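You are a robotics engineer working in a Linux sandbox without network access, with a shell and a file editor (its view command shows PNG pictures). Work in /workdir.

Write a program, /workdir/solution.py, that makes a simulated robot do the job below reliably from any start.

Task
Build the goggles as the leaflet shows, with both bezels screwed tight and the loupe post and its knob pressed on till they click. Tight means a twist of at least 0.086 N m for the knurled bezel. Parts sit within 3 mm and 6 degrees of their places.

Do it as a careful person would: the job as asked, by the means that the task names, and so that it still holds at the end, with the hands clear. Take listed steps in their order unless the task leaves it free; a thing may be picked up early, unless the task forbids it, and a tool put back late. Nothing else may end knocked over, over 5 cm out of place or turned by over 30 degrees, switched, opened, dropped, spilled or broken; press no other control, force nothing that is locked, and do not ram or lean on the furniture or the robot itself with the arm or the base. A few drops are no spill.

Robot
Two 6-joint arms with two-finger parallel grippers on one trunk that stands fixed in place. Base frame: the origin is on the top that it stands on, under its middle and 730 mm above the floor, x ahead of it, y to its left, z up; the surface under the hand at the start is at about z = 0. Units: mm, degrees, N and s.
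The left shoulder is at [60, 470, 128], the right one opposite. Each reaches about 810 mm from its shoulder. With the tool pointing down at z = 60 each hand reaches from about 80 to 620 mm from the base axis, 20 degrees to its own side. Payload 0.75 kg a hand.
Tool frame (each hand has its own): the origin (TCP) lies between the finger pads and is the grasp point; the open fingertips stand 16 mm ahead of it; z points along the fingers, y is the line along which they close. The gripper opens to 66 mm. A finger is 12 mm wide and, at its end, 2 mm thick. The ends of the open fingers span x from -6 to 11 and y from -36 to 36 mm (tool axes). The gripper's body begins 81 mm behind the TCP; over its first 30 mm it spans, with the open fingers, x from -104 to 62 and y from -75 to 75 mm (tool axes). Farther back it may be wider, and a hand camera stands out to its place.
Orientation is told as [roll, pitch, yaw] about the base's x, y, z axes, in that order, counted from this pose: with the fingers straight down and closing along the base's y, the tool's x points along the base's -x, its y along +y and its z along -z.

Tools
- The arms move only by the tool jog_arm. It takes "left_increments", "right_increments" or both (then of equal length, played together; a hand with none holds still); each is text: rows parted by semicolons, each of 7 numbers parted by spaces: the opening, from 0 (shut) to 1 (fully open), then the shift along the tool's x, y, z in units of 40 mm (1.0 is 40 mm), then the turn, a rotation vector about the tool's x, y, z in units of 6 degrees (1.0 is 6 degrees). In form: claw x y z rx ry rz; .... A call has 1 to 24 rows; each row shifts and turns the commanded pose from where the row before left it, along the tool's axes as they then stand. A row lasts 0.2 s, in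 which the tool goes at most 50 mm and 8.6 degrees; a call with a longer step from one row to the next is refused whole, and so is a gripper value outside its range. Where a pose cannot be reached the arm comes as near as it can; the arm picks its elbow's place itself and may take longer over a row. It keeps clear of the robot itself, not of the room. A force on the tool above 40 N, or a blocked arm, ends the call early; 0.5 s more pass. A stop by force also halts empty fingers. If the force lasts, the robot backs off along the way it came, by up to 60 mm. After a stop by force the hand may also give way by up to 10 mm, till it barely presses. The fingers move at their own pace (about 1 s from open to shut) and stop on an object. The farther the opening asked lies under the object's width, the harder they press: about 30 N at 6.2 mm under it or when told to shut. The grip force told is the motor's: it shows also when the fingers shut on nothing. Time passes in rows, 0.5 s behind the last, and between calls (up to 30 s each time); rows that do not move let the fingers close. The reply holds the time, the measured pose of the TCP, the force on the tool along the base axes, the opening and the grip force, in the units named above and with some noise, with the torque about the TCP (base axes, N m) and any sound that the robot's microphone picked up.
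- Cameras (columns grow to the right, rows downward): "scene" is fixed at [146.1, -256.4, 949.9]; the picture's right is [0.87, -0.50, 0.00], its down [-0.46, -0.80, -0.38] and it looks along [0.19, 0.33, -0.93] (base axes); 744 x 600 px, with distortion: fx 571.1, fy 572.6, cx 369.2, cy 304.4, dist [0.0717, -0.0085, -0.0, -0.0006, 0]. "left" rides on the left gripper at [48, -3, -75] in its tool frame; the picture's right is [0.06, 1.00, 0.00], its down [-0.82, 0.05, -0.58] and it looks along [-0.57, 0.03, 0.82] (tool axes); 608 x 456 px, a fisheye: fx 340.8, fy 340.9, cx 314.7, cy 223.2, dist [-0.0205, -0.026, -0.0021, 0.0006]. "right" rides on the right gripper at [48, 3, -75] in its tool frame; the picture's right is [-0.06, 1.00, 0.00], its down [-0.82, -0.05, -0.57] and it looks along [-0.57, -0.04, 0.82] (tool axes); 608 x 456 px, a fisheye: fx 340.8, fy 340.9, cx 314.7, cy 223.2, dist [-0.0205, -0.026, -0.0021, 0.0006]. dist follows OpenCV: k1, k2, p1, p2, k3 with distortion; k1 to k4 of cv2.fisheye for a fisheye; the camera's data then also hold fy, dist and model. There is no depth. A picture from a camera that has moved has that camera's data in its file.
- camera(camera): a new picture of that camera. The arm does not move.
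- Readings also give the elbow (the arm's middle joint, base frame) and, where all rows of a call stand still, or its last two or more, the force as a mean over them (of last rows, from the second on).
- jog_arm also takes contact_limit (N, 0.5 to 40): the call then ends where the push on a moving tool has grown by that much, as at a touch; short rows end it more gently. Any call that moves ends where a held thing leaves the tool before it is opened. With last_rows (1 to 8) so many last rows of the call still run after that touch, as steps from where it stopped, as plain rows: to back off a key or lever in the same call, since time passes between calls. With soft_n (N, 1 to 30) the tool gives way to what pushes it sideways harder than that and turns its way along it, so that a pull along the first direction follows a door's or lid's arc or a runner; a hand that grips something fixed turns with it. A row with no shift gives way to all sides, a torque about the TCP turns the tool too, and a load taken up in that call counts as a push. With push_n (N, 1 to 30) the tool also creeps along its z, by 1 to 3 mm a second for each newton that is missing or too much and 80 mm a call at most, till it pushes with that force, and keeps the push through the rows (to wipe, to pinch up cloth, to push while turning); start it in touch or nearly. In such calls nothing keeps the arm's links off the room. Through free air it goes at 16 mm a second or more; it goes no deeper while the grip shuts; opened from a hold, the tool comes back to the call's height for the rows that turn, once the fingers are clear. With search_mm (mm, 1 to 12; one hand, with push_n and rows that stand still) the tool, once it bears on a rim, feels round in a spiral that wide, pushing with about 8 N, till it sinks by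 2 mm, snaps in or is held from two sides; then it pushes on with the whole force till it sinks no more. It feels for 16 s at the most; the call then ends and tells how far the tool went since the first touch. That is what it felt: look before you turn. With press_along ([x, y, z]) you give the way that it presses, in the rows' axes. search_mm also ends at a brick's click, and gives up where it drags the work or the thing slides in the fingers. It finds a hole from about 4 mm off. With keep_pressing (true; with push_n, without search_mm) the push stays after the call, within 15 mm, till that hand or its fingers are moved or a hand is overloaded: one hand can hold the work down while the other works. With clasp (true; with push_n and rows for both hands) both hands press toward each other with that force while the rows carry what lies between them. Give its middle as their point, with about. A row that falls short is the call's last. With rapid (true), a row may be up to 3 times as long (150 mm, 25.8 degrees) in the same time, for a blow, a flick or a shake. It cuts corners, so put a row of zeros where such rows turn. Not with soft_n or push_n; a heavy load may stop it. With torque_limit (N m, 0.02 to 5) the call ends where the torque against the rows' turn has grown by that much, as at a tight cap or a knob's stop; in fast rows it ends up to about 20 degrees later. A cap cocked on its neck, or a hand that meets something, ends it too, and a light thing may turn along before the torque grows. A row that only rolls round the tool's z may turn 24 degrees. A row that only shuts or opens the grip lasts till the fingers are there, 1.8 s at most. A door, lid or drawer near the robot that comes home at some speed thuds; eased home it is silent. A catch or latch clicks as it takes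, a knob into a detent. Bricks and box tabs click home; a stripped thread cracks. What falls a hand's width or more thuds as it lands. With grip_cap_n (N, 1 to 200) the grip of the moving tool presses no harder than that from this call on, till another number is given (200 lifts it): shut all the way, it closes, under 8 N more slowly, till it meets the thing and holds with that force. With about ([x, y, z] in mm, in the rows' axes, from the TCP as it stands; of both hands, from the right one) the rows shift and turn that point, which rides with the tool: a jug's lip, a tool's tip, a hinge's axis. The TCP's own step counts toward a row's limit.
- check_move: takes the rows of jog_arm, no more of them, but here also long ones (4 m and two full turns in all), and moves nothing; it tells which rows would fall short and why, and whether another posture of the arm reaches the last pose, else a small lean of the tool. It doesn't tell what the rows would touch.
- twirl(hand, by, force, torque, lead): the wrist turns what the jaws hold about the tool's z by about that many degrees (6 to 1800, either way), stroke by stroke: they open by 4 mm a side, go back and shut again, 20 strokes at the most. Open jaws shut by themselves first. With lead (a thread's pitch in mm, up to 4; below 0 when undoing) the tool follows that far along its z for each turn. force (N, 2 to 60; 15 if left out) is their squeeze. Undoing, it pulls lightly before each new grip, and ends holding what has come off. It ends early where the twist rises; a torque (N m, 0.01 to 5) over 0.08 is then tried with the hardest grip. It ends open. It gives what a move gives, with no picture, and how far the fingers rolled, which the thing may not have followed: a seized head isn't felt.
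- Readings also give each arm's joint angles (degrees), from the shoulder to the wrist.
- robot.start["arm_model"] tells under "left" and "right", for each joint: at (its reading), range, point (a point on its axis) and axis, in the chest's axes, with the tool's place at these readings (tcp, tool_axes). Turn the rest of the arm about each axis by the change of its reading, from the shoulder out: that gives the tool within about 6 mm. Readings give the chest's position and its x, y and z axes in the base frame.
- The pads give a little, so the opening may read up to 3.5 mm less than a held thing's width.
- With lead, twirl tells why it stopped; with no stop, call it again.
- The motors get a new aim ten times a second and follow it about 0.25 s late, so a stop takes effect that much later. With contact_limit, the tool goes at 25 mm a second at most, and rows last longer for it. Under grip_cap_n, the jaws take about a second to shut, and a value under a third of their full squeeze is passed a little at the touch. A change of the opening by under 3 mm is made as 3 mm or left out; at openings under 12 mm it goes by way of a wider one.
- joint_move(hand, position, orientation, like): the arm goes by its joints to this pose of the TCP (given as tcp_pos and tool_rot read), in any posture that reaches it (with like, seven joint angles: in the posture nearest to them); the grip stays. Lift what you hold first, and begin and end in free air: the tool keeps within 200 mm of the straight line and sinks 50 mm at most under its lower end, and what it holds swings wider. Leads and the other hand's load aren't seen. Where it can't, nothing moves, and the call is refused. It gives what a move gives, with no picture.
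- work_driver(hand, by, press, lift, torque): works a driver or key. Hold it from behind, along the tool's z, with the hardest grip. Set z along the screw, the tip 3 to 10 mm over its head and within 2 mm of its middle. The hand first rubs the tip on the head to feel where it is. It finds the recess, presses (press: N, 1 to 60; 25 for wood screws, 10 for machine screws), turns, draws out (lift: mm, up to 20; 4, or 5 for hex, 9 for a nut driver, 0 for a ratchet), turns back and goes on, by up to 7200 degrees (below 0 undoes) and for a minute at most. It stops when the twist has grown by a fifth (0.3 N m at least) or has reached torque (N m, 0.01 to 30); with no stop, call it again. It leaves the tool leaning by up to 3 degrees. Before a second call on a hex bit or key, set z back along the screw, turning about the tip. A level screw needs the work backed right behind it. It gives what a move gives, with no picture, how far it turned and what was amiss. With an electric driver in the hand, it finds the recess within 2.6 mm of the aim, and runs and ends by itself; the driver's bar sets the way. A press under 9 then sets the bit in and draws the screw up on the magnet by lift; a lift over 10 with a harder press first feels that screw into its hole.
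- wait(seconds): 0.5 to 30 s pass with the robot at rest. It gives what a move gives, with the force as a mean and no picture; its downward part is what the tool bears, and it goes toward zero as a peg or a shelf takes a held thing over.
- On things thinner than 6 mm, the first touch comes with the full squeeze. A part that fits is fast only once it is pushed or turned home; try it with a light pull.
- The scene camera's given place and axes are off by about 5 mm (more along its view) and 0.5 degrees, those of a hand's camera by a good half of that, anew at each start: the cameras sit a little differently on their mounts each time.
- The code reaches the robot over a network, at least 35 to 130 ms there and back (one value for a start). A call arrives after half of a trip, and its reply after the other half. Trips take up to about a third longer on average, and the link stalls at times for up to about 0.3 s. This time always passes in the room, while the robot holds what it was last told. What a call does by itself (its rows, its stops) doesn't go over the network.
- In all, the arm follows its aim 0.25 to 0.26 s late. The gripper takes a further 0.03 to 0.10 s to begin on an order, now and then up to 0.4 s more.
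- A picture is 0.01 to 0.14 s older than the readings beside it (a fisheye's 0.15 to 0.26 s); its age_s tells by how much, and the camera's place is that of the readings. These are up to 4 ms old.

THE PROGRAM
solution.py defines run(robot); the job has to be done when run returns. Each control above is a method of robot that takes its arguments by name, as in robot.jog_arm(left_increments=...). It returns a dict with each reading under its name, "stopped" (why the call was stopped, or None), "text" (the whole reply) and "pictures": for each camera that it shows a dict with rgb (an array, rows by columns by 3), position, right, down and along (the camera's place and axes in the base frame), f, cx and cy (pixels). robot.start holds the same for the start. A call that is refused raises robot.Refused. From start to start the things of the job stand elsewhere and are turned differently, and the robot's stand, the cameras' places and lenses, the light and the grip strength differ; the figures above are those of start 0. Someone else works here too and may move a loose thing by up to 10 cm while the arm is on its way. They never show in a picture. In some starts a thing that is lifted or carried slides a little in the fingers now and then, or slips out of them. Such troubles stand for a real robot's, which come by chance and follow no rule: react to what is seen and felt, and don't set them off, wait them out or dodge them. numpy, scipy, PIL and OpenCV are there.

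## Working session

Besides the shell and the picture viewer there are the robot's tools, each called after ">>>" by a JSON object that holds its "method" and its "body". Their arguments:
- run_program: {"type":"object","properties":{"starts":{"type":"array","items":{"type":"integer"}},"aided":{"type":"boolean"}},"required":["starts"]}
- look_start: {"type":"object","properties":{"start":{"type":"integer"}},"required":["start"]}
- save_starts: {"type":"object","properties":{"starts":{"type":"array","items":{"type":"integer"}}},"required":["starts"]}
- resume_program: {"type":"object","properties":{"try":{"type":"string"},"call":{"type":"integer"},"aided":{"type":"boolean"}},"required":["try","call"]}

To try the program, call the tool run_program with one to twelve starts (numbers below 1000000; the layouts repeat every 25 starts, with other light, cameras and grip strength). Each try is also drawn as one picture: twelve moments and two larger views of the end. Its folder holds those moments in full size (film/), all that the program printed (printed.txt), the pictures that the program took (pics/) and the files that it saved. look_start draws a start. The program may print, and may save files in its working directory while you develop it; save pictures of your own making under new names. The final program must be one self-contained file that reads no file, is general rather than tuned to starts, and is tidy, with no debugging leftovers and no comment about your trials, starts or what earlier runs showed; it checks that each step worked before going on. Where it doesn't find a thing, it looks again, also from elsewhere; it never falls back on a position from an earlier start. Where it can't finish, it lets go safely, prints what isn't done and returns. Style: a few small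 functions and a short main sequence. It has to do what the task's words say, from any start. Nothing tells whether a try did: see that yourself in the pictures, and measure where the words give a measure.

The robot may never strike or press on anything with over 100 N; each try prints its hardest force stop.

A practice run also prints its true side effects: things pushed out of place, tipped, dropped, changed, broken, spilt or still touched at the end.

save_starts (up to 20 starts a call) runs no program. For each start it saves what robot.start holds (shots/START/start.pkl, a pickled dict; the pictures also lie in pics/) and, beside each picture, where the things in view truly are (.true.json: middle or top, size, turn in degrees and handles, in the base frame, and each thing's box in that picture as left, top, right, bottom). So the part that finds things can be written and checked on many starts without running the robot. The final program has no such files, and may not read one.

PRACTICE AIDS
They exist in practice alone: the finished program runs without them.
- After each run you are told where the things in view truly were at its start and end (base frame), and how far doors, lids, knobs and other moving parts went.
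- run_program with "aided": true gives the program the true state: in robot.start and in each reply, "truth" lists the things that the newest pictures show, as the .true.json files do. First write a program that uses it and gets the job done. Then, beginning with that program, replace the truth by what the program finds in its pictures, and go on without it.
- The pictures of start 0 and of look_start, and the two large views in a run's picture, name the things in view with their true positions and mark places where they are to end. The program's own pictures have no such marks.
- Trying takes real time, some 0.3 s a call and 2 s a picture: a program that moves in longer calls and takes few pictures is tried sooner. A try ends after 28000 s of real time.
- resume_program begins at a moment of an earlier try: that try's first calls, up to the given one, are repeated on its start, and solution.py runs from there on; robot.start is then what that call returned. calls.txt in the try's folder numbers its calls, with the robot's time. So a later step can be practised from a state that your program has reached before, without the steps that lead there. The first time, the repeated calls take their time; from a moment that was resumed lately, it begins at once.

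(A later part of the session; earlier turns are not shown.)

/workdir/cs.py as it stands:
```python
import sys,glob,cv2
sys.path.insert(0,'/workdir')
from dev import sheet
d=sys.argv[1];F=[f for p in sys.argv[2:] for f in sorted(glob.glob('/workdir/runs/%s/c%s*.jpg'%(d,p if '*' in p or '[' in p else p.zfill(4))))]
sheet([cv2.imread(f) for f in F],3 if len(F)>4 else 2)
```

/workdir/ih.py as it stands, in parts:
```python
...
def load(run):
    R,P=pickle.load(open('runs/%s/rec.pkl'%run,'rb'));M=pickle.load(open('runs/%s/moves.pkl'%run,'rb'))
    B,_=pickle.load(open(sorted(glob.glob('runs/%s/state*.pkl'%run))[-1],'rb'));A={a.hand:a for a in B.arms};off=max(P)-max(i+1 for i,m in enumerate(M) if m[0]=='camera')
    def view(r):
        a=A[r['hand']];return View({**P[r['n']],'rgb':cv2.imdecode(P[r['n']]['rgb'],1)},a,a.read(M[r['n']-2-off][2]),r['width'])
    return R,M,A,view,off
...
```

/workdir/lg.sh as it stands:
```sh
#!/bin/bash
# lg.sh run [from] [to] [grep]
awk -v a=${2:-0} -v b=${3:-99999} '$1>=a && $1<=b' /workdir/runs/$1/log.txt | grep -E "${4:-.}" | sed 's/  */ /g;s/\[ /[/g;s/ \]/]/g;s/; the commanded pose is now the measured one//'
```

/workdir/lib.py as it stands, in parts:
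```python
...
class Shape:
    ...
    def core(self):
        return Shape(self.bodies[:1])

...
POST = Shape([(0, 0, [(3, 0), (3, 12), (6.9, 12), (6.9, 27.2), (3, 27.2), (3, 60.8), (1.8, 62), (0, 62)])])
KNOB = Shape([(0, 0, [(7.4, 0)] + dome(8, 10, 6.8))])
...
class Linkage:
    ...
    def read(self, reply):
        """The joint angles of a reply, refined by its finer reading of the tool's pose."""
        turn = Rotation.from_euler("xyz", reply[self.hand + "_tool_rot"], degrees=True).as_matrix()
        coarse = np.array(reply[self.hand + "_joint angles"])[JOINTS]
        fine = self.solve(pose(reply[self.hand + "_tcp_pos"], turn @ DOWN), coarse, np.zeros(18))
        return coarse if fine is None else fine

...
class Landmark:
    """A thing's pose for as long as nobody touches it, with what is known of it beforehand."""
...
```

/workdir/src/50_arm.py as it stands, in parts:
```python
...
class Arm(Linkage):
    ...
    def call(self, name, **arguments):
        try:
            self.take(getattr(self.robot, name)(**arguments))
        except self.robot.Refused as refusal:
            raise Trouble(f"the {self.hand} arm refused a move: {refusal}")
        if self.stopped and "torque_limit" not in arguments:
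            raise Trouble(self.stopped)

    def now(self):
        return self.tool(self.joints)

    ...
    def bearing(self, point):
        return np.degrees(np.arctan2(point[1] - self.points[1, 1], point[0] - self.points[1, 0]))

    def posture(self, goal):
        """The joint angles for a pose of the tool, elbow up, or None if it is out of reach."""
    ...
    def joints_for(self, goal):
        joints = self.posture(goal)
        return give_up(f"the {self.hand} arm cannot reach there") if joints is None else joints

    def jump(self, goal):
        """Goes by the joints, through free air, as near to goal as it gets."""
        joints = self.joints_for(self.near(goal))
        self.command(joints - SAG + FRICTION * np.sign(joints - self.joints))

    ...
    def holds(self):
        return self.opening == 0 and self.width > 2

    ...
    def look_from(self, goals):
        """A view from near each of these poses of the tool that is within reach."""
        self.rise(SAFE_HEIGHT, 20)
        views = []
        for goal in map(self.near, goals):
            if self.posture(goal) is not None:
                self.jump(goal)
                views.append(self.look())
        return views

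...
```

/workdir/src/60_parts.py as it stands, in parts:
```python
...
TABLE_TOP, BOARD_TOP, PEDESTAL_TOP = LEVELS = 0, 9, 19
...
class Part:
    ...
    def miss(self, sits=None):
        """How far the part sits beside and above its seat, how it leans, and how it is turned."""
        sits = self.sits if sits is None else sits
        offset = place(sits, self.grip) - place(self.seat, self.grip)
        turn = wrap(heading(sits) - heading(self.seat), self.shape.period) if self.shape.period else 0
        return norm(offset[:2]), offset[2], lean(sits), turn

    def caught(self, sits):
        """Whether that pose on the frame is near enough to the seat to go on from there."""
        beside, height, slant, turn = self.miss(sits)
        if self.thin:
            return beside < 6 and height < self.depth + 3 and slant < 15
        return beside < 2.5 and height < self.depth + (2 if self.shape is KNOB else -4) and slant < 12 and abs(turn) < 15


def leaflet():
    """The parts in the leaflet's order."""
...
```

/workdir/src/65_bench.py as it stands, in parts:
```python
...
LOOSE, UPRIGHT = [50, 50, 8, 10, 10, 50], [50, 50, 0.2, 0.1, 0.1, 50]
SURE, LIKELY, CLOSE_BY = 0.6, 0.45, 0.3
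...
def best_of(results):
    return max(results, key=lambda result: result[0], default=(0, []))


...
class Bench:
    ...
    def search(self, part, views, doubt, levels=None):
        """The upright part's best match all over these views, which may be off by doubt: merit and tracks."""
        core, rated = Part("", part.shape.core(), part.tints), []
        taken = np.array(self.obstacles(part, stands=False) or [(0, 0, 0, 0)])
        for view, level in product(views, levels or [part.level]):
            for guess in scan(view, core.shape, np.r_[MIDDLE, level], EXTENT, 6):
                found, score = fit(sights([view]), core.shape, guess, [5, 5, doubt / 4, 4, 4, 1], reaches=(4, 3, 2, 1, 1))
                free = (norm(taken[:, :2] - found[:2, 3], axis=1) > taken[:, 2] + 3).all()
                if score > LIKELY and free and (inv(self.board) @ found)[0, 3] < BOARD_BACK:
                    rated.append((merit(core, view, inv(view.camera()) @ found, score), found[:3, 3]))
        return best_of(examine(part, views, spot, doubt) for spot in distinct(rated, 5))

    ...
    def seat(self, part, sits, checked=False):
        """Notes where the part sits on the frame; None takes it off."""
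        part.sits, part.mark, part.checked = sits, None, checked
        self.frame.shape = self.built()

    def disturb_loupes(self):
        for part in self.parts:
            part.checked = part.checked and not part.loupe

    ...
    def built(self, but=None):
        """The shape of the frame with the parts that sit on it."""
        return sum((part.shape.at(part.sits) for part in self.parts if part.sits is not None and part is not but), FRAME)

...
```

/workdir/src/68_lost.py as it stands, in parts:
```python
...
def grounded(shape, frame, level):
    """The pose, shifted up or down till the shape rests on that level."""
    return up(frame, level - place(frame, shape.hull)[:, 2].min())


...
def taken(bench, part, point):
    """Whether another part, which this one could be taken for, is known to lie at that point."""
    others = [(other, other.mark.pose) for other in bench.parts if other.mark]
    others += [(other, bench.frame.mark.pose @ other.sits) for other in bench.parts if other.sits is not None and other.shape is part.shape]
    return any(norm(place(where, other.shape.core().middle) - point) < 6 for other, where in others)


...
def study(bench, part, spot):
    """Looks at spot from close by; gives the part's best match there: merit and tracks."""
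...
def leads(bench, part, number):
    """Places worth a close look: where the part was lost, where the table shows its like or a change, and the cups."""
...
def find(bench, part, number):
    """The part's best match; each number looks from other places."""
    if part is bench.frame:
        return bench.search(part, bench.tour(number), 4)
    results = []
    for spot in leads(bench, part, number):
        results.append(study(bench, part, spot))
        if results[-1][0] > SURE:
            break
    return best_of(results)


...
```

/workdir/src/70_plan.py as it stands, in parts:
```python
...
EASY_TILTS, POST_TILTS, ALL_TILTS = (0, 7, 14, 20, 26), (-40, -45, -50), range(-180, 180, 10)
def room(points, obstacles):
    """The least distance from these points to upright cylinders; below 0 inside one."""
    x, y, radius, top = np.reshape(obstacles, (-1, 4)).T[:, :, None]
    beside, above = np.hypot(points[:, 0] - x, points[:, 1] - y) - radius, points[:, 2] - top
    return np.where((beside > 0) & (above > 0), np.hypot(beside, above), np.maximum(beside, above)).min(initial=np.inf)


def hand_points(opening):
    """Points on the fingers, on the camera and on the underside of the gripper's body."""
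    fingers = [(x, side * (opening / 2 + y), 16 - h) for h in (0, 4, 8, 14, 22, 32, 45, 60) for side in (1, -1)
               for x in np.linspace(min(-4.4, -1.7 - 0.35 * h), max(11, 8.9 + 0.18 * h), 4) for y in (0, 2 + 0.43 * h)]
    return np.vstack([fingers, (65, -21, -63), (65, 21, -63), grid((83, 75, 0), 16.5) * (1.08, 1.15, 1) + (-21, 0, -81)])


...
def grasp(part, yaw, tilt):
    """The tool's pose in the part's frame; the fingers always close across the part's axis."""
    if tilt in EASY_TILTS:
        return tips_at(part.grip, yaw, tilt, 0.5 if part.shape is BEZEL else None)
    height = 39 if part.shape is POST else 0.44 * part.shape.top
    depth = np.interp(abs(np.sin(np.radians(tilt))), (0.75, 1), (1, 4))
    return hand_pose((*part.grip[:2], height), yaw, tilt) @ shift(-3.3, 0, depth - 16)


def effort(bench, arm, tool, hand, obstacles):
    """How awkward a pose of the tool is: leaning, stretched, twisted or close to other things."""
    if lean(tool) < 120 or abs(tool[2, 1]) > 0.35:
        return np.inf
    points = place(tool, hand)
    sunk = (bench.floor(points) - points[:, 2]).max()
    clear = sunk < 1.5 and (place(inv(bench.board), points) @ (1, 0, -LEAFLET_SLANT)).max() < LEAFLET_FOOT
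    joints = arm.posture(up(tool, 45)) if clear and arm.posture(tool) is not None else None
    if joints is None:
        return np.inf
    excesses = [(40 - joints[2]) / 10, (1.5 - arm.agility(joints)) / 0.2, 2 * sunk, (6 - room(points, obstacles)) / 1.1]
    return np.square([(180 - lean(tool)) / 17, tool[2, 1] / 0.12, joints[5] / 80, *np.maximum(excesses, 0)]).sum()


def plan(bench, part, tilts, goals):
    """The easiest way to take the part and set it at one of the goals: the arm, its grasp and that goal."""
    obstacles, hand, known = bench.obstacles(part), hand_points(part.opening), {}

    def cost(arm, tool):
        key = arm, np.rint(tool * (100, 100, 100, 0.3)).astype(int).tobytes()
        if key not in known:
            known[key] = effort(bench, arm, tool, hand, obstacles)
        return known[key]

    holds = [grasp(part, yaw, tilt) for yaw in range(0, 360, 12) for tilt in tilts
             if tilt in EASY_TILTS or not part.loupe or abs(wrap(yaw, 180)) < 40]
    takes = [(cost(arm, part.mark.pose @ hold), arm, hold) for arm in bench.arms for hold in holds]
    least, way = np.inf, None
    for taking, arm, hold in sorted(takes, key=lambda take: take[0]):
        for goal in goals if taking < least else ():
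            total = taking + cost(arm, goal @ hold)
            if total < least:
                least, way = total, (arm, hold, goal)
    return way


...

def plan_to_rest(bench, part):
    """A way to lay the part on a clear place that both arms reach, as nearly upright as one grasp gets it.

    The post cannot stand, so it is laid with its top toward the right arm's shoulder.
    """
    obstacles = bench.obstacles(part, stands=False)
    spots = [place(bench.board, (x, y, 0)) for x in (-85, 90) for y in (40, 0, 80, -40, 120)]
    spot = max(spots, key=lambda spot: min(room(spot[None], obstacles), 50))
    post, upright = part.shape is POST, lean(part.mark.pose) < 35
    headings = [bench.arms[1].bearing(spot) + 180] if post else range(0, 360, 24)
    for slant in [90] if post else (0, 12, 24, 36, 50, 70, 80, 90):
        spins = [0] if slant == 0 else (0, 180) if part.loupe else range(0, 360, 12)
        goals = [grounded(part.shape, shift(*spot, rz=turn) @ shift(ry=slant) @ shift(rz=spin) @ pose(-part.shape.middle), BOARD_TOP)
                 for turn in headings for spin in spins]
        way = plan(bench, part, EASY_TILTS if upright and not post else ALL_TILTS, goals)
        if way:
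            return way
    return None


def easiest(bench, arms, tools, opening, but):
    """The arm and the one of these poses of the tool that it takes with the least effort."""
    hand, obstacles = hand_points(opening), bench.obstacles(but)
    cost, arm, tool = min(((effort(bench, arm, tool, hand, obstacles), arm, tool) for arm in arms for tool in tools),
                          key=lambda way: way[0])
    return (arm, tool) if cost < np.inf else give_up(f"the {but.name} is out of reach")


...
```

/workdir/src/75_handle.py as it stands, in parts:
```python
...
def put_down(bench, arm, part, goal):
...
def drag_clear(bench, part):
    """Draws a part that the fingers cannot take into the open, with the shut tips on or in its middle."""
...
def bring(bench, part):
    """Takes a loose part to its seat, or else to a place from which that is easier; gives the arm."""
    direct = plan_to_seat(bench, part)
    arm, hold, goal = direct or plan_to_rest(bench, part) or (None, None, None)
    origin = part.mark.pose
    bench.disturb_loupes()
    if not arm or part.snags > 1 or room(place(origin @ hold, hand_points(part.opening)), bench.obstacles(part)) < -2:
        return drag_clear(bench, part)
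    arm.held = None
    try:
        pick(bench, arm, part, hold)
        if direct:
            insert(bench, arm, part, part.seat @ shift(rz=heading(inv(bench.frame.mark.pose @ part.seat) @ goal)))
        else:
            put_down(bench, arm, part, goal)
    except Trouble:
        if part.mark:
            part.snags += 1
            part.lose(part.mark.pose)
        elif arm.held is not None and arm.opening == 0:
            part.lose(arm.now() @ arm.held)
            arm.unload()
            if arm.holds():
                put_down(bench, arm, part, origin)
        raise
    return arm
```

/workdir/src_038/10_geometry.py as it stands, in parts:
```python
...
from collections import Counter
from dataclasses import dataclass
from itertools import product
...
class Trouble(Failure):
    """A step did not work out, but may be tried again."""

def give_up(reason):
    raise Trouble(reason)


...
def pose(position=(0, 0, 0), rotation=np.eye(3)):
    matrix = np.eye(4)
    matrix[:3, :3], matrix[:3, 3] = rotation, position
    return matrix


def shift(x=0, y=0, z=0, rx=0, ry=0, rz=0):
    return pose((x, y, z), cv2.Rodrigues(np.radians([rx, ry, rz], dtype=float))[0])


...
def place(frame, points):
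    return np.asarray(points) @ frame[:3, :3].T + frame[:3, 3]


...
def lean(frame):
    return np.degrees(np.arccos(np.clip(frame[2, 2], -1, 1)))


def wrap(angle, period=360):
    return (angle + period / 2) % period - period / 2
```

```bash
cd /workdir; tail -5 runs/043_start2010/printed.txt; tail -5 runs/043_start2010/calls.txt | cut -c1-200; ./lg.sh 043_start2010 0 99999 | tail -8; free -m; dmesg 2>/dev/null | tail -3; echo;  ./lg.sh 043_start2006 0 99999 | awk '/== 8/{f=1} f' | grep -E "==|plan|TROUB|found|DRAG|DROP|study|!" | cut -c1-150
```

```text
green lens: dropped
cog fret: dropped
left bezel: dropped
right bezel: stopped in row 4 (right hand): the held thing left the tool; the commanded pose is now the measured one
loupe post: dropped
872 1309.1 s jog_arm
873 1309.9 s jog_arm
874 1310.7 s jog_arm
875 1311.4 s jog_arm
876 1312.2 s jog_arm
843 plan large loupe lean 0>0 ('left', 'hold 7', ['yaw -58 tilt 7 side 0', 'yaw -49 tilt 7 side -0']) 1s
850 see large loupe 0.77 moved [-0.44 0.41 -0.13 -0.06 -0.01 -0.11] own [0. -0. -0.06 0.03 0.15]
857 settle 6 [-0.52 -0.04 -0.55] ang [0.16 1. -0.09] F -0.6
859 see large loupe 0.76 moved [0.07 -0.03 0.08 -0.01 -0. 0.03] own [0.08 -0.04 0.31 -0.25 0.04]
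861 settle 1 [-0.39 -0.25 1.15] ang [0.04 0.3 0.1] F -1.6
865 inhand 0.76 w 12.4 [0.28 -0.33 0.06 0.01 0.1 -0.52] at [4.05 0.03 17.09]
870 inhand 0.68 w 12.4 [-0.04 0.03 0.02 0.01 0.06 -0.07] at [4.08 0.07 17.07]
870 see frame 0.64 moved [0.23 0.41 -0.08 0.01 -0.09 -0.31] own [0.08 0.02 -0.95 0.2 0.11]
               total        used        free      shared  buff/cache   available
Mem:            3984         384        3361          13         479        3600
Swap:              0           0           0

1194 == 8 small loupe t=4284
1194 plan small loupe lean 0>0 ('left', 'hold 7', ['yaw 0 tilt 7 side 0', 'yaw -39 tilt 7 side -0']) 0s
1217 DROP phase 4 at [353.15 -28.38 109.63]
1218 TROUBLE lib.Trouble: dropped
1224 == 7 large loupe t=4348
1235 == 8 small loupe t=4372
1249 study [369.49 -10.01 96.02] -> 0.55 [411.23 -3.85 19.51] 88.44 51s
1313 study [455.04 -37.28 1.79] -> 0.5 [398.57 -8.17 31.32] 70.27 51s
1327 study [426 -6 15] -> 0.55 [411.04 -4.53 18.2] 88.99 57s
1342 study [510 342 15] -> 0.38 [538.18 289.48 4.76] 85.61 56s
1357 study [546 -230 15] -> 0.33 [537.56 -251.86 3.42] 95.5 50s
1372 study [294 70 15] -> 0.33 [307.43 113.83 24.17] 89.17 48s
1387 study [329.9 11.41 45.] -> 0.27 [331.88 40.59 38.41] 54.46 57s
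1402 study [329.45 89.41 45.] -> 0.28 [322.23 48.25 15.64] 70.83 66s
1402 found [410.32 -4.06 18.8] 89.36 loose [([405.0, -4.0, 19.0], 90)]
1402 plan small loupe lean 89>0 None 0s
1402 plan small loupe lean 89>0 None 0s
1402 plan small loupe lean 89>12 None 0s
1402 plan small loupe lean 89>24 None 0s
1402 plan small loupe lean 89>36 None 0s
1402 plan small loupe lean 89>50 None 0s
1402 plan small loupe lean 89>70 None 0s
1402 plan small loupe lean 89>80 None 0s
1402 plan small loupe lean 89>90 None 0s
1402 DRAG small loupe [11.65 43.47 0.]
1414 == 7 large loupe t=5005
1424 == 8 small loupe t=5025
1438 study [416.14 17.67 18.8] -> 0.67 [412.06 9.94 10.74] 172.28 38s
1438 found [411.13 9.83 11.71] 172.14 loose [([406.0, 10.0, 12.0], 172)]
1438 plan small loupe lean 172>0 None 0s
1438 plan small loupe lean 172>0 None 0s
1438 plan small loupe lean 172>12 None 0s
1438 plan small loupe lean 172>24 None 0s
1438 plan small loupe lean 172>36 None 0s
1438 plan small loupe lean 172>50 None 0s
1438 plan small loupe lean 172>70 None 0s
1438 plan small loupe lean 172>80 None 0s
1438 plan small loupe lean 172>90 None 0s
1438 DRAG small loupe [11.65 43.47 0.]
1454 == 7 large loupe t=5127
1465 == 8 small loupe t=5149
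1480 study [416.95 31.56 11.71] -> 0.65 [417.02 43.97 11.43] 173.47 43s
1480 found [415.86 43.78 12.63] 173.91 loose [([411.0, 44.0, 12.0], 172)]
1480 plan small loupe lean 174>0 None 0s
1480 plan small loupe lean 174>0 None 0s
1480 plan small loupe lean 174>12 None 0s
1480 plan small loupe lean 174>24 None 0s
1480 plan small loupe lean 174>36 None 1s
1480 plan small loupe lean 174>50 None 0s
1480 plan small loupe lean 174>70 None 0s
1480 plan small loupe lean 174>80 None 0s
1480 plan small loupe lean 174>90 ('left', 'hold 130', ['yaw -4 tilt 56 side 1', 'yaw -108 tilt -40 side 0']) 1s
1480 DRAG small loupe [0. 45. 0.]
1492 == 7 large loupe t=5255
1503 == 8 small loupe t=5277
1518 study [415.86 66.28 12.63] -> 0.64 [415.66 73.74 10.65] 173.27 40s
1518 found [414.58 73.52 12.] 172.39 loose [([409.0, 74.0, 12.0], 172)]
1518 plan small loupe lean 172>0 None 0s
1518 plan small loupe lean 172>0 None 0s
1518 plan small loupe lean 172>12 None 0s
1518 plan small loupe lean 172>24 None 0s
1518 plan small loupe lean 172>36 None 0s
1518 plan small loupe lean 172>50 None 0s
1518 plan small loupe lean 172>70 None 0s
1518 plan small loupe lean 172>80 None 0s
1518 plan small loupe lean 172>90 None 0s
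1518 DRAG small loupe [-0. -45. 0.]
1528 == 7 large loupe t=5374
1539 == 8 small loupe t=5398
1554 study [414.58 51.02 12.] -> 0.65 [424.71 40.03 11.01] 173.6 43s
1554 found [423.47 40.31 12.37] 173.69 loose [([418.0, 41.0, 12.0], 172)]
1554 plan small loupe lean 174>0 None 0s
1554 plan small loupe lean 174>0 None 0s
1554 plan small loupe lean 174>12 None 0s
1554 plan small loupe lean 174>24 None 0s
1554 plan small loupe lean 174>36 None 0s
1554 plan small loupe lean 174>50 None 0s
1554 plan small loupe lean 174>70 None 0s
1554 plan small loupe lean 174>80 None 0s
1554 plan small loupe lean 174>90 None 0s
1554 DRAG small loupe [0. 45. 0.]
1573 == 7 large loupe t=5503
1584 == 8 small loupe t=5525
1599 study [423.47 62.81 12.37] -> 0.64 [419.73 68.39 11.2] 172.24 40s
1599 found [418.79 68.08 11.92] 172.28 loose [([414.0, 69.0, 12.0], 172)]
1599 plan small loupe lean 172>0 None 0s
1599 plan small loupe lean 172>0 None 0s
1599 plan small loupe lean 172>12 None 0s
1599 plan small loupe lean 172>24 None 0s
1599 plan small loupe lean 172>36 None 0s
1599 plan small loupe lean 172>50 None 0s
1599 plan small loupe lean 172>70 None 0s
1599 plan small loupe lean 172>80 None 0s
1599 plan small loupe lean 172>90 None 0s
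1599 DRAG small loupe [31.82 -31.82 0.]
1611 == 7 large loupe t=5619
1622 == 8 small loupe t=5643
1637 study [434.7 52.17 11.92] -> 0.64 [448.13 34.95 12.38] 173.59 48s
1637 found [448.08 35.96 13.69] 172.81 loose [([444.0, 37.0, 12.0], 172)]
1637 plan small loupe lean 173>0 None 0s
1637 plan small loupe lean 173>0 None 0s
1637 plan small loupe lean 173>12 None 0s
1637 plan small loupe lean 173>24 None 0s
1637 plan small loupe lean 173>36 None 0s
1637 plan small loupe lean 173>50 None 0s
1637 plan small loupe lean 173>70 None 0s
1637 plan small loupe lean 173>80 None 0s
1637 plan small loupe lean 173>90 ('left', 'hold 130', ['yaw -31 tilt 55 side 5', 'yaw -108 tilt -40 side 0']) 0s
1637 DRAG small loupe [-22.5 38.97 0.]
1648 == 7 large loupe t=5755
1659 == 8 small loupe t=5780
1674 study [436.83 55.45 13.69] -> 0.61 [430.31 63.87 12.24] 172.34 45s
1674 found [430.06 63.72 12.74] 174.17 loose [([425.0, 65.0, 12.0], 172)]
1674 plan small loupe lean 174>0 None 0s
1674 plan small loupe lean 174>0 None 0s
1674 plan small loupe lean 174>12 None 0s
1674 plan small loupe lean 174>24 None 0s
1674 plan small loupe lean 174>36 None 0s
1674 plan small loupe lean 174>50 None 0s
1674 plan small loupe lean 174>70 None 0s
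1674 plan small loupe lean 174>80 None 0s
1674 plan small loupe lean 174>90 ('left', 'hold 130', ['yaw -33 tilt 56 side 1', 'yaw -108 tilt -40 side 0']) 0s
1674 DRAG small loupe [-11.65 -43.47 0.]
1684 == 7 large loupe t=5892
1695 == 8 small loupe t=5918
1710 study [424.23 41.99 12.74] -> 0.67 [429.51 33.43 10.61] 173.53 45s
1710 found [428.34 33.59 12.06] 172.94 loose [([423.0, 34.0, 12.0], 172)]
1710 plan small loupe lean 173>0 None 0s
1710 plan small loupe lean 173>0 None 0s
1710 plan small loupe lean 173>12 None 0s
1710 plan small loupe lean 173>24 None 0s
1710 plan small loupe lean 173>36 None 0s
1710 plan small loupe lean 173>50 None 0s
1710 plan small loupe lean 173>70 None 0s
1710 plan small loupe lean 173>80 None 0s
1710 plan small loupe lean 173>90 None 0s
1710 DRAG small loupe [0. 45. 0.]
```

```bash
cd /workdir; ./lg.sh 043_start2011 0 99999 | awk '/== 7/{f=1} f' | grep -E "==|plan|TROUB|found|DRAG|DROP|study|!|inhand" | cut -c1-150; echo; ./lg.sh 043_start2007 0 99999 | awk '/== 9/{f=1} f' | grep -E "== 9|plan|TROUB|found|DRAG|DROP|study|!|inhand|see knob|settle" | cut -c1-150
```

```text
581 == 7 large loupe t=2099
581 plan large loupe lean 0>0 ('right', 'hold 14', ['yaw 43 tilt 14 side -0', 'yaw 84 tilt 14 side -0']) 0s
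598 inhand 0.74 w 12.7 [-0.48 -0.42 -0.02 -0.01 -0.01 -0.5] at [4.36 0.02 14.8]
601 DROP phase 2 at [346.2 -22.61 124.24]
603 TROUBLE lib.Trouble: dropped
609 == 7 large loupe t=2149
622 study [333.19 -0.34 110.05] -> 0.22 [319.14 33.74 48.52] 17.39 67s
685 study [394. 27.06 9.72] -> 0.62 [384.33 13.48 11.07] 172.26 52s
685 found [386.05 13. 11.58] 172.49 loose [([386.0, 11.0, 12.0], 173)]
685 plan large loupe lean 172>0 None 0s
685 plan large loupe lean 172>0 None 1s
685 plan large loupe lean 172>12 None 1s
685 plan large loupe lean 172>24 None 1s
685 plan large loupe lean 172>36 None 1s
685 plan large loupe lean 172>50 None 1s
685 plan large loupe lean 172>70 ('right', 'hold 120', ['yaw 61 tilt 52 side 0', 'yaw 160 tilt -49 side -11']) 1s
693 TROUBLE lib.Trouble: the right hand meets something
699 == 7 large loupe t=2470
713 study [387.99 16.91 11.11] -> 0.61 [386.48 13.23 10.83] 172.71 61s
713 found [385.98 13.53 12.04] 172.28 loose [([386.0, 11.0, 12.0], 173)]
713 plan large loupe lean 172>0 None 0s
713 plan large loupe lean 172>0 None 1s
713 plan large loupe lean 172>12 None 2s
713 plan large loupe lean 172>24 None 2s
713 plan large loupe lean 172>36 None 1s
713 plan large loupe lean 172>50 None 1s
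713 plan large loupe lean 172>70 ('right', 'hold 120', ['yaw 85 tilt 53 side 3', 'yaw -40 tilt -49 side 11']) 1s
713 DRAG large loupe [31.82 31.82 0.]
725 == 7 large loupe t=2602
739 study [401.89 29.44 12.04] -> 0.67 [393.07 30.69 10.12] 172.83 43s
739 found [392.93 32.1 11.2] 172.77 loose [([392.0, 30.0, 12.0], 173)]
739 plan large loupe lean 173>0 None 0s
739 plan large loupe lean 173>0 None 1s
739 plan large loupe lean 173>12 None 1s
739 plan large loupe lean 173>24 None 1s
739 plan large loupe lean 173>36 None 1s
739 plan large loupe lean 173>50 None 1s
739 plan large loupe lean 173>70 ('right', 'hold 120', ['yaw 52 tilt 53 side 0', 'yaw 160 tilt -49 side -11']) 1s
739 DRAG large loupe [22.5 38.97 0.]
749 == 7 large loupe t=2702
763 study [404.18 51.59 11.2] -> 0.64 [390.7 34.56 10.51] 171.71 36s
763 found [391.67 34.86 11.14] 172.55 loose [([391.0, 33.0, 12.0], 173)]
763 plan large loupe lean 173>0 None 0s
763 plan large loupe lean 173>0 None 1s
763 plan large loupe lean 173>12 None 1s
763 plan large loupe lean 173>24 None 1s
763 plan large loupe lean 173>36 None 1s
763 plan large loupe lean 173>50 None 1s
763 plan large loupe lean 173>70 ('right', 'hold 120', ['yaw 48 tilt 53 side 1', 'yaw 160 tilt -49 side -11']) 1s
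763 DRAG large loupe [31.82 31.82 0.]
776 == 7 large loupe t=2805
790 study [407.58 50.77 11.14] -> 0.65 [402.69 52.38 9.99] 172.8 40s
790 found [402.62 53.26 10.86] 172.54 loose [([402.0, 51.0, 12.0], 173)]
790 plan large loupe lean 173>0 None 0s
790 plan large loupe lean 173>0 None 1s
790 plan large loupe lean 173>12 None 1s
790 plan large loupe lean 173>24 None 1s
790 plan large loupe lean 173>36 None 1s
790 plan large loupe lean 173>50 None 1s
790 plan large loupe lean 173>70 None 1s
790 plan large loupe lean 173>80 ('right', 'hold 140', ['yaw 56 tilt 33 side 2', 'yaw -156 tilt -60 side 0']) 1s
790 DRAG large loupe [22.5 38.97 0.]
801 == 7 large loupe t=2905
815 study [413.87 72.74 10.86] -> 0.66 [403.84 78.66 10.23] 171.7 49s
815 found [403.51 79.75 10.88] 172.35 loose [([403.0, 78.0, 12.0], 173)]
815 plan large loupe lean 172>0 None 0s
815 plan large loupe lean 172>0 None 1s
815 plan large loupe lean 172>12 None 1s
815 plan large loupe lean 172>24 None 1s
815 plan large loupe lean 172>36 None 1s
815 plan large loupe lean 172>50 None 1s
815 plan large loupe lean 172>70 None 1s
815 plan large loupe lean 172>80 ('right', 'hold 140', ['yaw 38 tilt 33 side 2', 'yaw -156 tilt -60 side 0']) 1s
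815 DRAG large loupe [11.65 -43.47 0.]
827 == 7 large loupe t=3021
841 study [409.34 58.01 10.88] -> 0.59 [410.74 55.68 20.51] 90.8 42s
905 study [356.79 -172.64 -0.86] -> 0.18 [343.4 -144.47 14.07] 8.6 67s
920 study [426 62 15] -> 0.57 [409.6 55.04 18.26] 91.1 54s
933 study [382 50 15] -> 0.56 [410.89 55.89 20.93] 88.11 200s
946 study [290 138 15] -> 0.29 [305.53 114.86 23.97] 89.28 53s
954 TROUBLE lib.Trouble: the left arm refused a move: it found no way there; nothing moved
960 == 7 large loupe t=3605
973 study [409.34 58.01 10.88] -> 0.59 [410.59 55.71 20.4] 90.72 41s
1036 study [354.74 276.55 -1.81] -> 0.23 [365.38 266.35 17.19] 10.34 53s
1050 study [426 62 15] -> 0.58 [410.13 55.16 19.02] 90.86 60s
1063 study [382 50 15] -> 0.39 [410.93 54.25 18.71] 85.44 65s
1070 TROUBLE lib.Trouble: the left arm refused a move: it found no way there; nothing moved
1076 == 7 large loupe t=4005
1089 study [409.34 58.01 10.88] -> 0.59 [410.34 55.61 20.06] 90.79 40s
1152 study [354.57 276.92 -0.95] -> 0.24 [364.97 274.41 8.78] 163.42 56s
1166 study [426 62 15] -> 0.57 [410.69 55.19 20.16] 88.37 55s
1179 study [382 50 15] -> 0.58 [410.98 55.8 20.52] 90.46 52s
1186 TROUBLE lib.Trouble: the left arm refused a move: it found no way there; nothing moved
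1192 == 7 large loupe t=4379
1205 study [409.34 58.01 10.88] -> 0.58 [410.53 55.59 20.13] 90.83 38s
1268 study [352.38 271.36 8.71] -> 0.22 [366.29 268.66 15.74] 9.6 48s
1282 study [426 62 15] -> 0.58 [411.27 55.53 21.26] 90.54 58s
1295 study [382 50 15] -> 0.42 [426.51 67.47 5.94] 86.44 56s
1308 study [290 138 15] -> 0.28 [312.9 168.39 10.77] 78.44 60s
1316 TROUBLE lib.Trouble: the left arm refused a move: it found no way there; nothing moved
1322 == 7 large loupe t=4809
1335 study [409.34 58.01 10.88] -> 0.58 [410.43 55.33 20.21] 90.62 37s
1398 study [355.22 276.36 -1.5] -> 0.23 [365.54 265.78 16.39] 10.21 50s
1412 study [426 62 15] -> 0.58 [409.72 55.17 18.22] 91.1 55s
1425 study [382 50 15] -> 0.57 [411.16 55.75 20.48] 88.53 55s
1432 TROUBLE lib.Trouble: the left arm refused a move: it found no way there; nothing moved

767 == 9 knob t=2463
767 plan knob lean 0>0 ('left', 'hold 7', ['yaw 1 tilt 7 side -0', 'yaw -61 tilt 7 side -0']) 0s
774 see knob 0.63 moved [0.82 0.17 0.25 0. 0.03 0.78] own [-0.19 -0.03 0.62 -0. 0.3]
775 settle 0 [-0.91 -0.33 0.11] ang [-0.3 0.34 0.31] F 1.7
777 see knob 0.67 moved [-0.24 -0.07 0.11 -0. 0.01 0.31] own [-0.31 -0.11 0.67 -0.05 0.09]
778 settle 0 [-0.36 -0.01 0.7] ang [-0.32 0.13 0.28] F 1.7
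782 inhand 0.55 w 14.8 [0.27 0.48 0.01 0.01 0.01 0.] at [3.48 0.06 15.33]
786 DROP phase 3 at [347.19 -29.69 121.68]
787 TROUBLE lib.Trouble: dropped
813 == 9 knob t=2557
827 study [346.51 -28.17 111.95] -> 0.54 [377.85 1.91 65.23] 52.54 68s
891 study [448.39 -30.54 8.93] -> 0.62 [441.99 -36.14 19.61] 50.4 53s
891 found [442.36 -36.18 20.41] 50.37 loose [([344.0, -27.0, 84.0], 0)]
891 plan knob lean 50>0 ('right', 'hold 26', ['yaw -144 tilt -24 side -4', 'yaw 59 tilt 26 side 0']) 0s
897 see knob 0.5 moved [0.19 -0.43 -0.76 -2.78 -2.6 0.03] own [-0.06 0.04 -0.09 0.17 1.45]
898 settle 0 [0.33 -0.53 -0.64] ang [-0.02 -0.32 0.16] F 0.2
900 see knob 0.53 moved [-0.61 -0.01 0. -0.62 3.29 0.02] own [-0.4 0.04 0.17 -0.33 -0.35]
904 settle 3 [0.03 0.06 1.34] ang [0.1 0.99 -0.08] F -0.9
905 TROUBLE lib.Trouble: it is not well between the fingers
931 == 9 knob t=2892
945 study [443.05 -35.73 20.13] -> 0.6 [444.18 -34.38 18.89] 53.83 55s
945 found [444.19 -34.54 19.13] 53.81 loose [([344.0, -27.0, 84.0], 0)]
945 plan knob lean 54>0 None 0s
945 plan knob lean 54>0 ('right', 'hold 60', ['yaw 43 tilt 6 side -2', 'yaw -0 tilt 60 side 0']) 0s
950 see knob 0.57 moved [6.29 -0.28 -1.06 -2.95 -1.84 0.08] own [-1.01 -0.08 0.14 -0.11 1.65]
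953 settle 2 [0.37 0.19 2.3] ang [-0.03 -0.06 -0.26] F -1.9
955 see knob 0.44 moved [2.93 2.69 -0.64 2.81 1.88 -0.03] own [-0.17 -0.18 0.01 -1.12 -0.22]
958 settle 2 [-0.99 -0.87 2.91] ang [-0. 0.26 -0.69] F 14.7
958 TROUBLE lib.Trouble: the right hand meets something
985 == 9 knob t=3049
999 study [445.75 -30.24 10.56] -> 0.61 [444.72 -34.5 18.67] 59.59 48s
999 found [444.51 -34.31 18.89] 60.08 loose [([344.0, -27.0, 84.0], 0)]
999 plan knob lean 60>0 None 0s
999 plan knob lean 60>0 ('left', 'hold 40', ['yaw -141 tilt 18 side 16', 'yaw -120 tilt -40 side 0']) 0s
999 DRAG knob [0. 45. 0.]
1006 settle 3 [-0.81 0.68 2.03] ang [-0.05 -0.15 -0.28] F 1.3
1030 == 9 knob t=3180
1044 study [444.51 -11.81 18.89] -> 0.61 [445.24 -32.21 19.72] 52.91 51s
1044 found [445.34 -32.4 20.07] 52.39 loose [([347.0, -23.0, 84.0], 0)]
1044 plan knob lean 52>0 ('right', 'hold 26', ['yaw -140 tilt -26 side -3', 'yaw 59 tilt 26 side -0']) 0s
1049 see knob 0.5 moved [-0.98 0.03 -1.37 2.45 6.38 0.06] own [0.27 0.01 0.14 -0.49 -3.68]
1050 settle 0 [-0.32 0.8 2.87] ang [0.14 -0.03 -0.09] F -2.2
1052 see knob 0.47 moved [0.1 0.32 0.12 0.02 -2.24 -0.03] own [-0.05 0.4 -0.03 0.31 0.03]
1059 settle 6 [0.67 -0.52 0.02] ang [0.32 0.68 3.03] F 5.6
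1060 TROUBLE lib.Trouble: it is not well between the fingers
1086 == 9 knob t=3493
1100 study [446.17 -31.58 19.49] -> 0.61 [447.19 -30.2 17.19] 61.75 48s
1100 found [447.15 -30.29 17.95] 61.38 loose [([346.0, -24.0, 84.0], 0)]
1100 plan knob lean 61>0 None 0s
1100 plan knob lean 61>0 ('left', 'hold 60', ['yaw 24 tilt 0 side -17', 'yaw 12 tilt 60 side 0']) 0s
1107 see knob 0.55 moved [-2.57 0.19 0.17 -1.01 0.5 0.01] own [0.05 -0. -0.01 0.12 0.]
1109 settle 1 [-0.48 -0.22 1.91] ang [0.01 0.05 0.26] F -2.2
1111 see knob 0.58 moved [-2.14 0.01 -0.48 -2.3 1.17 0.02] own [-0.39 0.03 0.01 0.03 0.37]
1113 settle 1 [0.28 0.28 0.46] ang [-0.33 0.03 -0.04] F -1.0
1114 TROUBLE lib.Trouble: it is not well between the fingers
1141 == 9 knob t=3654
1155 study [444.5 -30.53 21.61] -> 0.6 [451.15 -36.39 20.97] 57.75 43s
1218 study [426.46 226.06 8.89] -> 0.37 [429.58 220.82 22.07] 87.64 51s
1232 study [458 326 15] -> 0.09 [453.26 339.36 16.44] 29.17 57s
1247 study [366 -30 15] -> 0.58 [386.08 1.56 67.8] 63.69 67s
1262 study [222 326 15] -> 0.21 [207.9 351.28 24.79] 58.24 62s
1277 study [542 -230 15] -> 0.21 [573.7 -186.65 32.89] 35.09 44s
1290 study [332.3 8.75 45.] -> 0.37 [322.53 48.84 45.52] 129.81 69s
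1305 study [333.17 86.75 45.] -> 0.3 [335.47 104.67 50.6] 43.14 77s
1305 found [450.98 -36.02 18.73] 59.46 loose [([351.0, -30.0, 84.0], 0)]
1305 plan knob lean 59>0 None 0s
1305 plan knob lean 59>0 ('left', 'hold 30', ['yaw -141 tilt 26 side 18', 'yaw -96 tilt -30 side 0']) 0s
1305 DRAG knob [38.97 22.5 0.]
1314 settle 4 [0.82 0.51 1.1] ang [0.11 -0.26 -0.01] F 1.4
1338 == 9 knob t=4358
1352 study [470.46 -24.77 18.73] -> 0.65 [454.9 -32.85 20.88] 90.74 41s
1352 found [455.19 -33.2 21.25] 89.31 loose [([356.0, -25.0, 84.0], 0)]
1352 plan knob lean 89>0 None 0s
1352 plan knob lean 89>0 ('right', 'hold 50', ['yaw -135 tilt -39 side -10', 'yaw 108 tilt 50 side 0']) 0s
1358 see knob 0.54 moved [-3.81 0.27 -0.77 3.65 2.78 0.01] own [1.09 -0.37 -0.04 -1.34 -1.46]
1359 settle 0 [-0.43 0.17 1.24] ang [0.33 -0.27 -0.11] F 2.1
1361 see knob 0.52 moved [-2.35 0.36 0.34 3.9 6.27 -0.12] own [0.84 -0.36 0.02 -1.55 -1.3]
1407 settle 42 [0.46 -0.73 0.98] ang [7.71 -4.09 2.31] F 1.4
1408 TROUBLE lib.Trouble: it is not well between the fingers
1416 ! right None None ['right hand out of reach, approached as far as the arm can: row 7 (row 7: joint 4 at its end (1 is at the shoulder); short by 
1417 ! right None None ['right hand out of reach, approached as far as the arm can: row 1 (row 1: joint 4 at its end (1 is at the shoulder); short by 
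1437 settle 2 [-0.07 0.02 0.3] ang [-0.04 0.23 -0.03] F 1.4
1457 == 9 knob t=4666
1471 study [455.09 -32.36 26.06] -> 0.62 [455.46 -32.93 21.47] 43.69 46s
1471 found [455.31 -32.99 21.49] 44.21 loose [([356.0, -25.0, 84.0], 0)]
1471 plan knob lean 44>0 ('right', 'hold 20', ['yaw -163 tilt -19 side -19', 'yaw 60 tilt 20 side -0']) 0s
1476 see knob 0.5 moved [0.5 -0.49 -1.48 5.22 1.44 0.12] own [-0.44 -0.07 0.68 -1.7 -2.2]
1480 settle 3 [-0.43 0.42 -0.14] ang [-0.23 -0.21 -0.01] F 0.4
1482 see knob 0.47 moved [-0.72 0.28 0.5 -0.37 1.24 -0.07] own [-0.5 0.23 0.27 0.45 0.21]
1485 settle 2 [0.6 0.07 0.94] ang [-0.16 0.19 -0.13] F 1.8
1486 TROUBLE lib.Trouble: it is not well between the fingers
1534 settle 15 [-0.17 0.24 -0.37] ang [0.04 -0.51 0.05] F -1.0
```

```bash
cd /workdir; export OMP_NUM_THREADS=1
python cs.py 043_start2007 '081[0-9]_study*' '082[0-9]_study*' '088[0-9]_study*'; ./lg.sh 043_start2009 0 99999 | awk '/== 9/{f=1} f' | grep -E "== 9|plan|TROUB|found|DRAG|DROP|study" | cut -c1-150; for r in 043_start20{06,07,08,09,10,11} 038_start200{1,2,3,4}; do ./lg.sh $r 0 99999 'LOCATE|found' | awk '/LOCATE/{n=$3" "$4} /found/{print n,$6}' | sed 's/ \[[-0-9.]*//' | uniq | tr '\n' ';' | cut -c1-400; echo; done
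```

```text
903 == 9 knob t=3103
903 plan knob lean 0>0 ('right', 'hold 7', ['yaw 85 tilt 7 side -0', 'yaw 60 tilt 7 side -0']) 0s
918 DROP phase 1 at [509.72 -112.78 44.34]
919 TROUBLE lib.Trouble: dropped
945 == 9 knob t=3176
959 study [510. -114.88 33.01] -> 0.64 [509.7 -115.27 17.63] 2.2 46s
959 found [509.37 -115.28 17.4] 0.03 loose [([516.0, -113.0, 17.0], 0)]
959 plan knob lean 0>0 ('right', 'hold 0', ['yaw 88 tilt 0 side 0', 'yaw 60 tilt 0 side -0']) 1s
green lens 29.82;green lens 29.49;green lens 29.39;green lens 0.68;cog fret 0.79;left bezel 0.02;left bezel 0.01;right bezel 0.04;loupe post 90.76;large loupe 174.73;large loupe 0.11;small loupe 89.36;small loupe 172.14;small loupe 173.91;small loupe 172.39;small loupe 173.69;small loupe 172.28;small loupe 172.81;small loupe 174.17;small loupe 172.94;

orange lens 0.02;cross fret 0.04;right bezel 0.02;large loupe 0.09;knob 50.37;knob 53.81;knob 60.08;knob 52.39;knob 61.38;knob 59.46;knob 89.31;knob 44.21;

green lens 0.6;cog fret 3.89;left bezel 7.73;loupe post 90.89;large loupe 0.07;small loupe 0.13;

cross fret 8.63;right bezel 0.09;large loupe 21.44;knob 0.03;

green lens 9.75;cog fret 0.03;left bezel 0.33;right bezel 0.03;loupe post 91.19;

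orange lens 1.18;cross fret 4.08;right bezel 0.05;large loupe 172.49;large loupe 172.28;large loupe 172.77;large loupe 172.55;large loupe 172.54;large loupe 172.35;large loupe arm;

orange lens 0.04;cross fret 0.17;cross fret 0.18;

green lens 0.73;cog fret 0.62;left bezel 0.32;loupe post 147.51;loupe post arm;loupe post 0.12;small loupe 11.31;

cross fret 4.1;right bezel 0.11;large loupe 35.99;

green lens 1.48;cog fret 0.84;left bezel 54.83;loupe post 2.95;large loupe 0.06;small loupe 0.07;
```

View /workdir/pics/m.png

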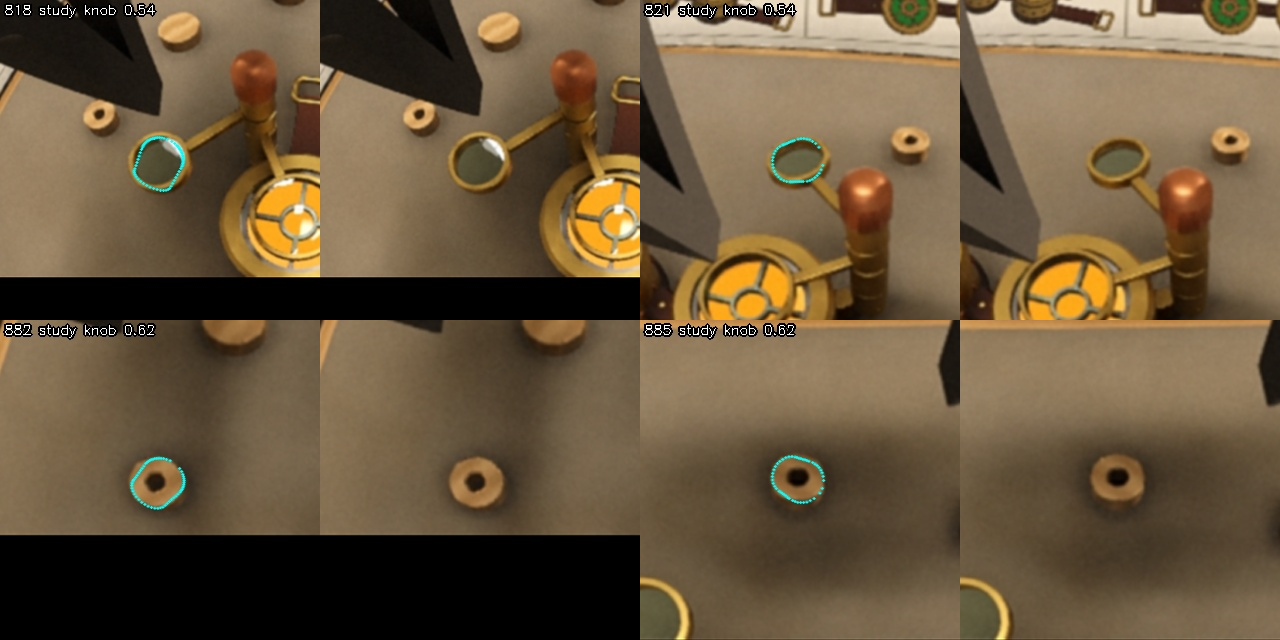

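```bash
cd /workdir; export OMP_NUM_THREADS=1 OPENBLAS_NUM_THREADS=1; python - <<'E'
def sub(f,a,b):
    s=open(f).read(); assert s.count(a)==1,(f,a,s.count(a)); open(f,'w').write(s.replace(a,b))
sub('src/10_geometry.py','''def give_up(reason):
    raise Trouble(reason)
''','''class OutOfReach(Trouble):
    """An arm cannot make a move, and has not begun it."""
''')
sub('src/50_arm.py','''raise Trouble(f"the {self.hand} arm refused''','''raise OutOfReach(f"the {self.hand} arm refused''')
sub('src/50_arm.py','''        return give_up(f"the {self.hand} arm cannot reach there") if joints is None else joints
''','''        if joints is None:
            raise OutOfReach(f"the {self.hand} arm cannot reach there")
        return joints
''')
sub('src/50_arm.py','''        for goal in map(self.near, goals):
            if self.posture(goal) is not None:
                self.jump(goal)
''','''        for goal in goals:
            with suppress(OutOfReach):
                self.jump(goal)
''')
sub('src/10_geometry.py','from dataclasses','from contextlib import suppress\nfrom dataclasses')
sub('src/70_plan.py','''    return (arm, tool) if cost < np.inf else give_up(f"the {but.name} is out of reach")
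''','''    if cost == np.inf:
        raise OutOfReach(f"the {but.name} is out of reach")
    return arm, tool
''')
sub('src/60_parts.py','height < self.depth + (2 if self.shape is KNOB else -4) and','height < 5.5 and')
sub('src/65_bench.py','self.obstacles(part, stands=False) or','self.obstacles(part, stands=part.shape is KNOB) or')
sub('src/68_lost.py','''    """Whether another part, which this one could be taken for, is known to lie at that point."""
    others = [(other, other.mark.pose) for other in bench.parts if other.mark]
    others += [(other, bench.frame.mark.pose @ other.sits) for other in bench.parts if other.sits is not None and other.shape is part.shape]
    return any(norm(place(where, other.shape.core().middle) - point) < 6 for other, where in others)
''','''    """Whether something that the part could be taken for is known to be there; the knob looks like most round things."""
    plain = part.shape is KNOB
    others = [(other, other.mark.pose) for other in bench.parts if other.mark]
    others += [(other, bench.frame.mark.pose @ other.sits) for other in bench.parts
               if other.sits is not None and (plain or other.shape is part.shape)]
    spots = [place(where, other.shape.core().middle) for other, where in others]
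    spots += [(x, y, top - 2) for x, y, _, top in bench.stands if plain]
    return any(norm(point - spot) < 7 for spot in spots)
''')
sub('src/68_lost.py','''    results = []
    for spot in leads(bench, part, number):
        results.append(study(bench, part, spot))
        if results[-1][0] > SURE:
            break
    return best_of(results)
''','''    best = best_of([])
    for spot in leads(bench, part, number):
        best = best_of([best, study(bench, part, spot)])
        if best[0] > SURE:
            break
    return best
''')
sub('src/70_plan.py','''    height = 39 if part.shape is POST else 0.44 * part.shape.top
    depth = np.interp(abs(np.sin(np.radians(tilt))), (0.75, 1), (1, 4))
''','''    across, steep = abs(np.sin(np.radians([yaw, tilt])))
    height = 39 if part.shape is POST else 0.44 * part.shape.top + 4.7 * across * steep * part.loupe
    depth = np.interp(steep, (0.75, 1), (1, 4))
''')
sub('src/70_plan.py','''             if tilt in EASY_TILTS or not part.loupe or abs(wrap(yaw, 180)) < 40]
    takes = [(cost(arm, part.mark.pose @ hold), arm, hold) for arm in bench.arms for hold in holds]
''','''             if not part.loupe or abs(tilt) <= 100 or abs(wrap(yaw, 180)) < 40]
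    takes = [(cost(arm, part.mark.pose @ hold), arm, hold) for hold in holds
             if room(place(part.mark.pose @ hold, hand), obstacles) > -2 for arm in bench.arms]
''')
s=open('src/70_plan.py').read();i=s.index('def plan_to_rest');j=s.index('def easiest')
s=s[:i]+'''def plan_to_rest(bench, part):
    """A way to lay the part on a clear place, so that it comes to stand upright if one grasp can do that.

    Else it is laid so that the next grasp has an easier job: in line with the right arm.
    """
    obstacles = bench.obstacles(part, stands=False)
    spots = [place(bench.board, (x, y, 0)) for x in (-85, 90) for y in (40, 0, 80, -40, 120)]
    spot = max(spots, key=lambda spot: min(room(spot[None], obstacles), 50))
    slants = () if part.shape is POST else (0, 12, 24) if part.shape is KNOB else (0, 12, 24, 36, 50, 70, 80)
    stages = [product(range(0, 360, 24), [slant], range(0, 360, 90 if part.loupe else 12) if slant else [0]) for slant in slants]
    stages.append(product([bench.arms[1].bearing(spot) + 180], [90 if part.shape in (POST, KNOB) else 175], range(0, 360, 12)))
    for stage in stages:
        goals = [shift(*spot, rz=turn) @ shift(ry=slant) @ shift(rz=spin) @ pose(-part.shape.middle) for turn, slant, spin in stage]
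        tilts = EASY_TILTS if slants and lean(part.mark.pose) < 35 else ALL_TILTS
        way = plan(bench, part, tilts, [grounded(part.shape, goal, BOARD_TOP) for goal in goals])
        if way:
            return way
    return None


'''+s[j:]
open('src/70_plan.py','w').write(s)
sub('src/75_handle.py','''    arm, hold, goal = direct or plan_to_rest(bench, part) or (None, None, None)
    origin = part.mark.pose
    bench.disturb_loupes()
    if not arm or part.snags > 1 or room(place(origin @ hold, hand_points(part.opening)), bench.obstacles(part)) < -2:
        return drag_clear(bench, part)
    arm.held = None
''','''    way = direct or plan_to_rest(bench, part)
    bench.disturb_loupes()
    if not way or part.snags > 1:
        return drag_clear(bench, part)
    arm, hold, goal = way
    origin, arm.held = part.mark.pose, None
''')
sub('src/75_handle.py','''            if arm.holds():
                put_down(bench, arm, part, origin)
''','''            if arm.holds():
                put_down(bench, arm, part, origin)
            elif part.width < 40 and part.miss(inv(bench.frame.mark.pose) @ arm.now() @ arm.held)[0] < 4:
                bench.seat(part, part.seat)         # it may have fallen into place, which the next look tells
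''')
E
./build.sh
cat > t17.py <<'E'
from dev import *
b,_=pickle.load(open('runs/043_start2006/state1424.pkl','rb'))
for p,q in zip(b.parts,leaflet()): p.shape=q.shape
b.frame.shape=b.built()
spot=place(b.board,(-85,40,0));br=b.arms[1].bearing(spot);print(spot,br,b.arms[0].bearing(spot))
def cost(p,w):
    if not w: return None
    a,h,g=w;H=hand_points(p.opening);O=b.obstacles(p);return a.hand,'%.0f>%.0f'%(lean(p.mark.pose),lean(g)),'hand %.0f %.0f'%(180-lean(p.mark.pose@h),180-lean(g@h)),'cost %.0f %.0f'%(effort(b,a,p.mark.pose@h,H,O),effort(b,a,g@h,H,O)),'ringup' if g[2,0]<-.3 else 'hubup' if g[2,0]>.3 else ''
p=b.parts[8]
for turn in range(0,360,30):
    p.mark=Landmark(grounded(p.shape,shift(*spot,rz=br+turn)@shift(ry=172)@shift(rz=180)@pose(-p.shape.middle),9),LOOSE)
    t=time.time();print(turn,cost(p,plan_to_rest(b,p)),'%.0fs'%(time.time()-t),flush=True)
E
python t17.py
```

```text
[243.89  50.05   8.97] 70.51617330970282 -66.34036270586792
0 ('left', '172>70', 'hand 52 51', 'cost 18 12', 'hubup') 9s
30 ('left', '172>70', 'hand 52 51', 'cost 20 12', 'hubup') 8s
60 ('left', '172>70', 'hand 52 51', 'cost 18 12', 'hubup') 8s
90 ('left', '172>70', 'hand 52 50', 'cost 12 9', 'hubup') 9s
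120 ('left', '172>70', 'hand 52 50', 'cost 12 9', 'hubup') 9s
150 ('right', '172>70', 'hand 52 50', 'cost 11 10', 'hubup') 9s
180 ('right', '172>70', 'hand 52 51', 'cost 35 12', 'hubup') 9s
210 ('right', '172>70', 'hand 52 50', 'cost 11 10', 'hubup') 9s
240 ('right', '172>80', 'hand 32 60', 'cost 48 13', 'hubup') 11s
270 ('right', '172>80', 'hand 32 60', 'cost 30 13', 'hubup') 11s
300 ('left', '172>80', 'hand 32 60', 'cost 49 13', 'hubup') 11s
330 ('left', '172>80', 'hand 32 60', 'cost 30 13', 'hubup') 10s
```

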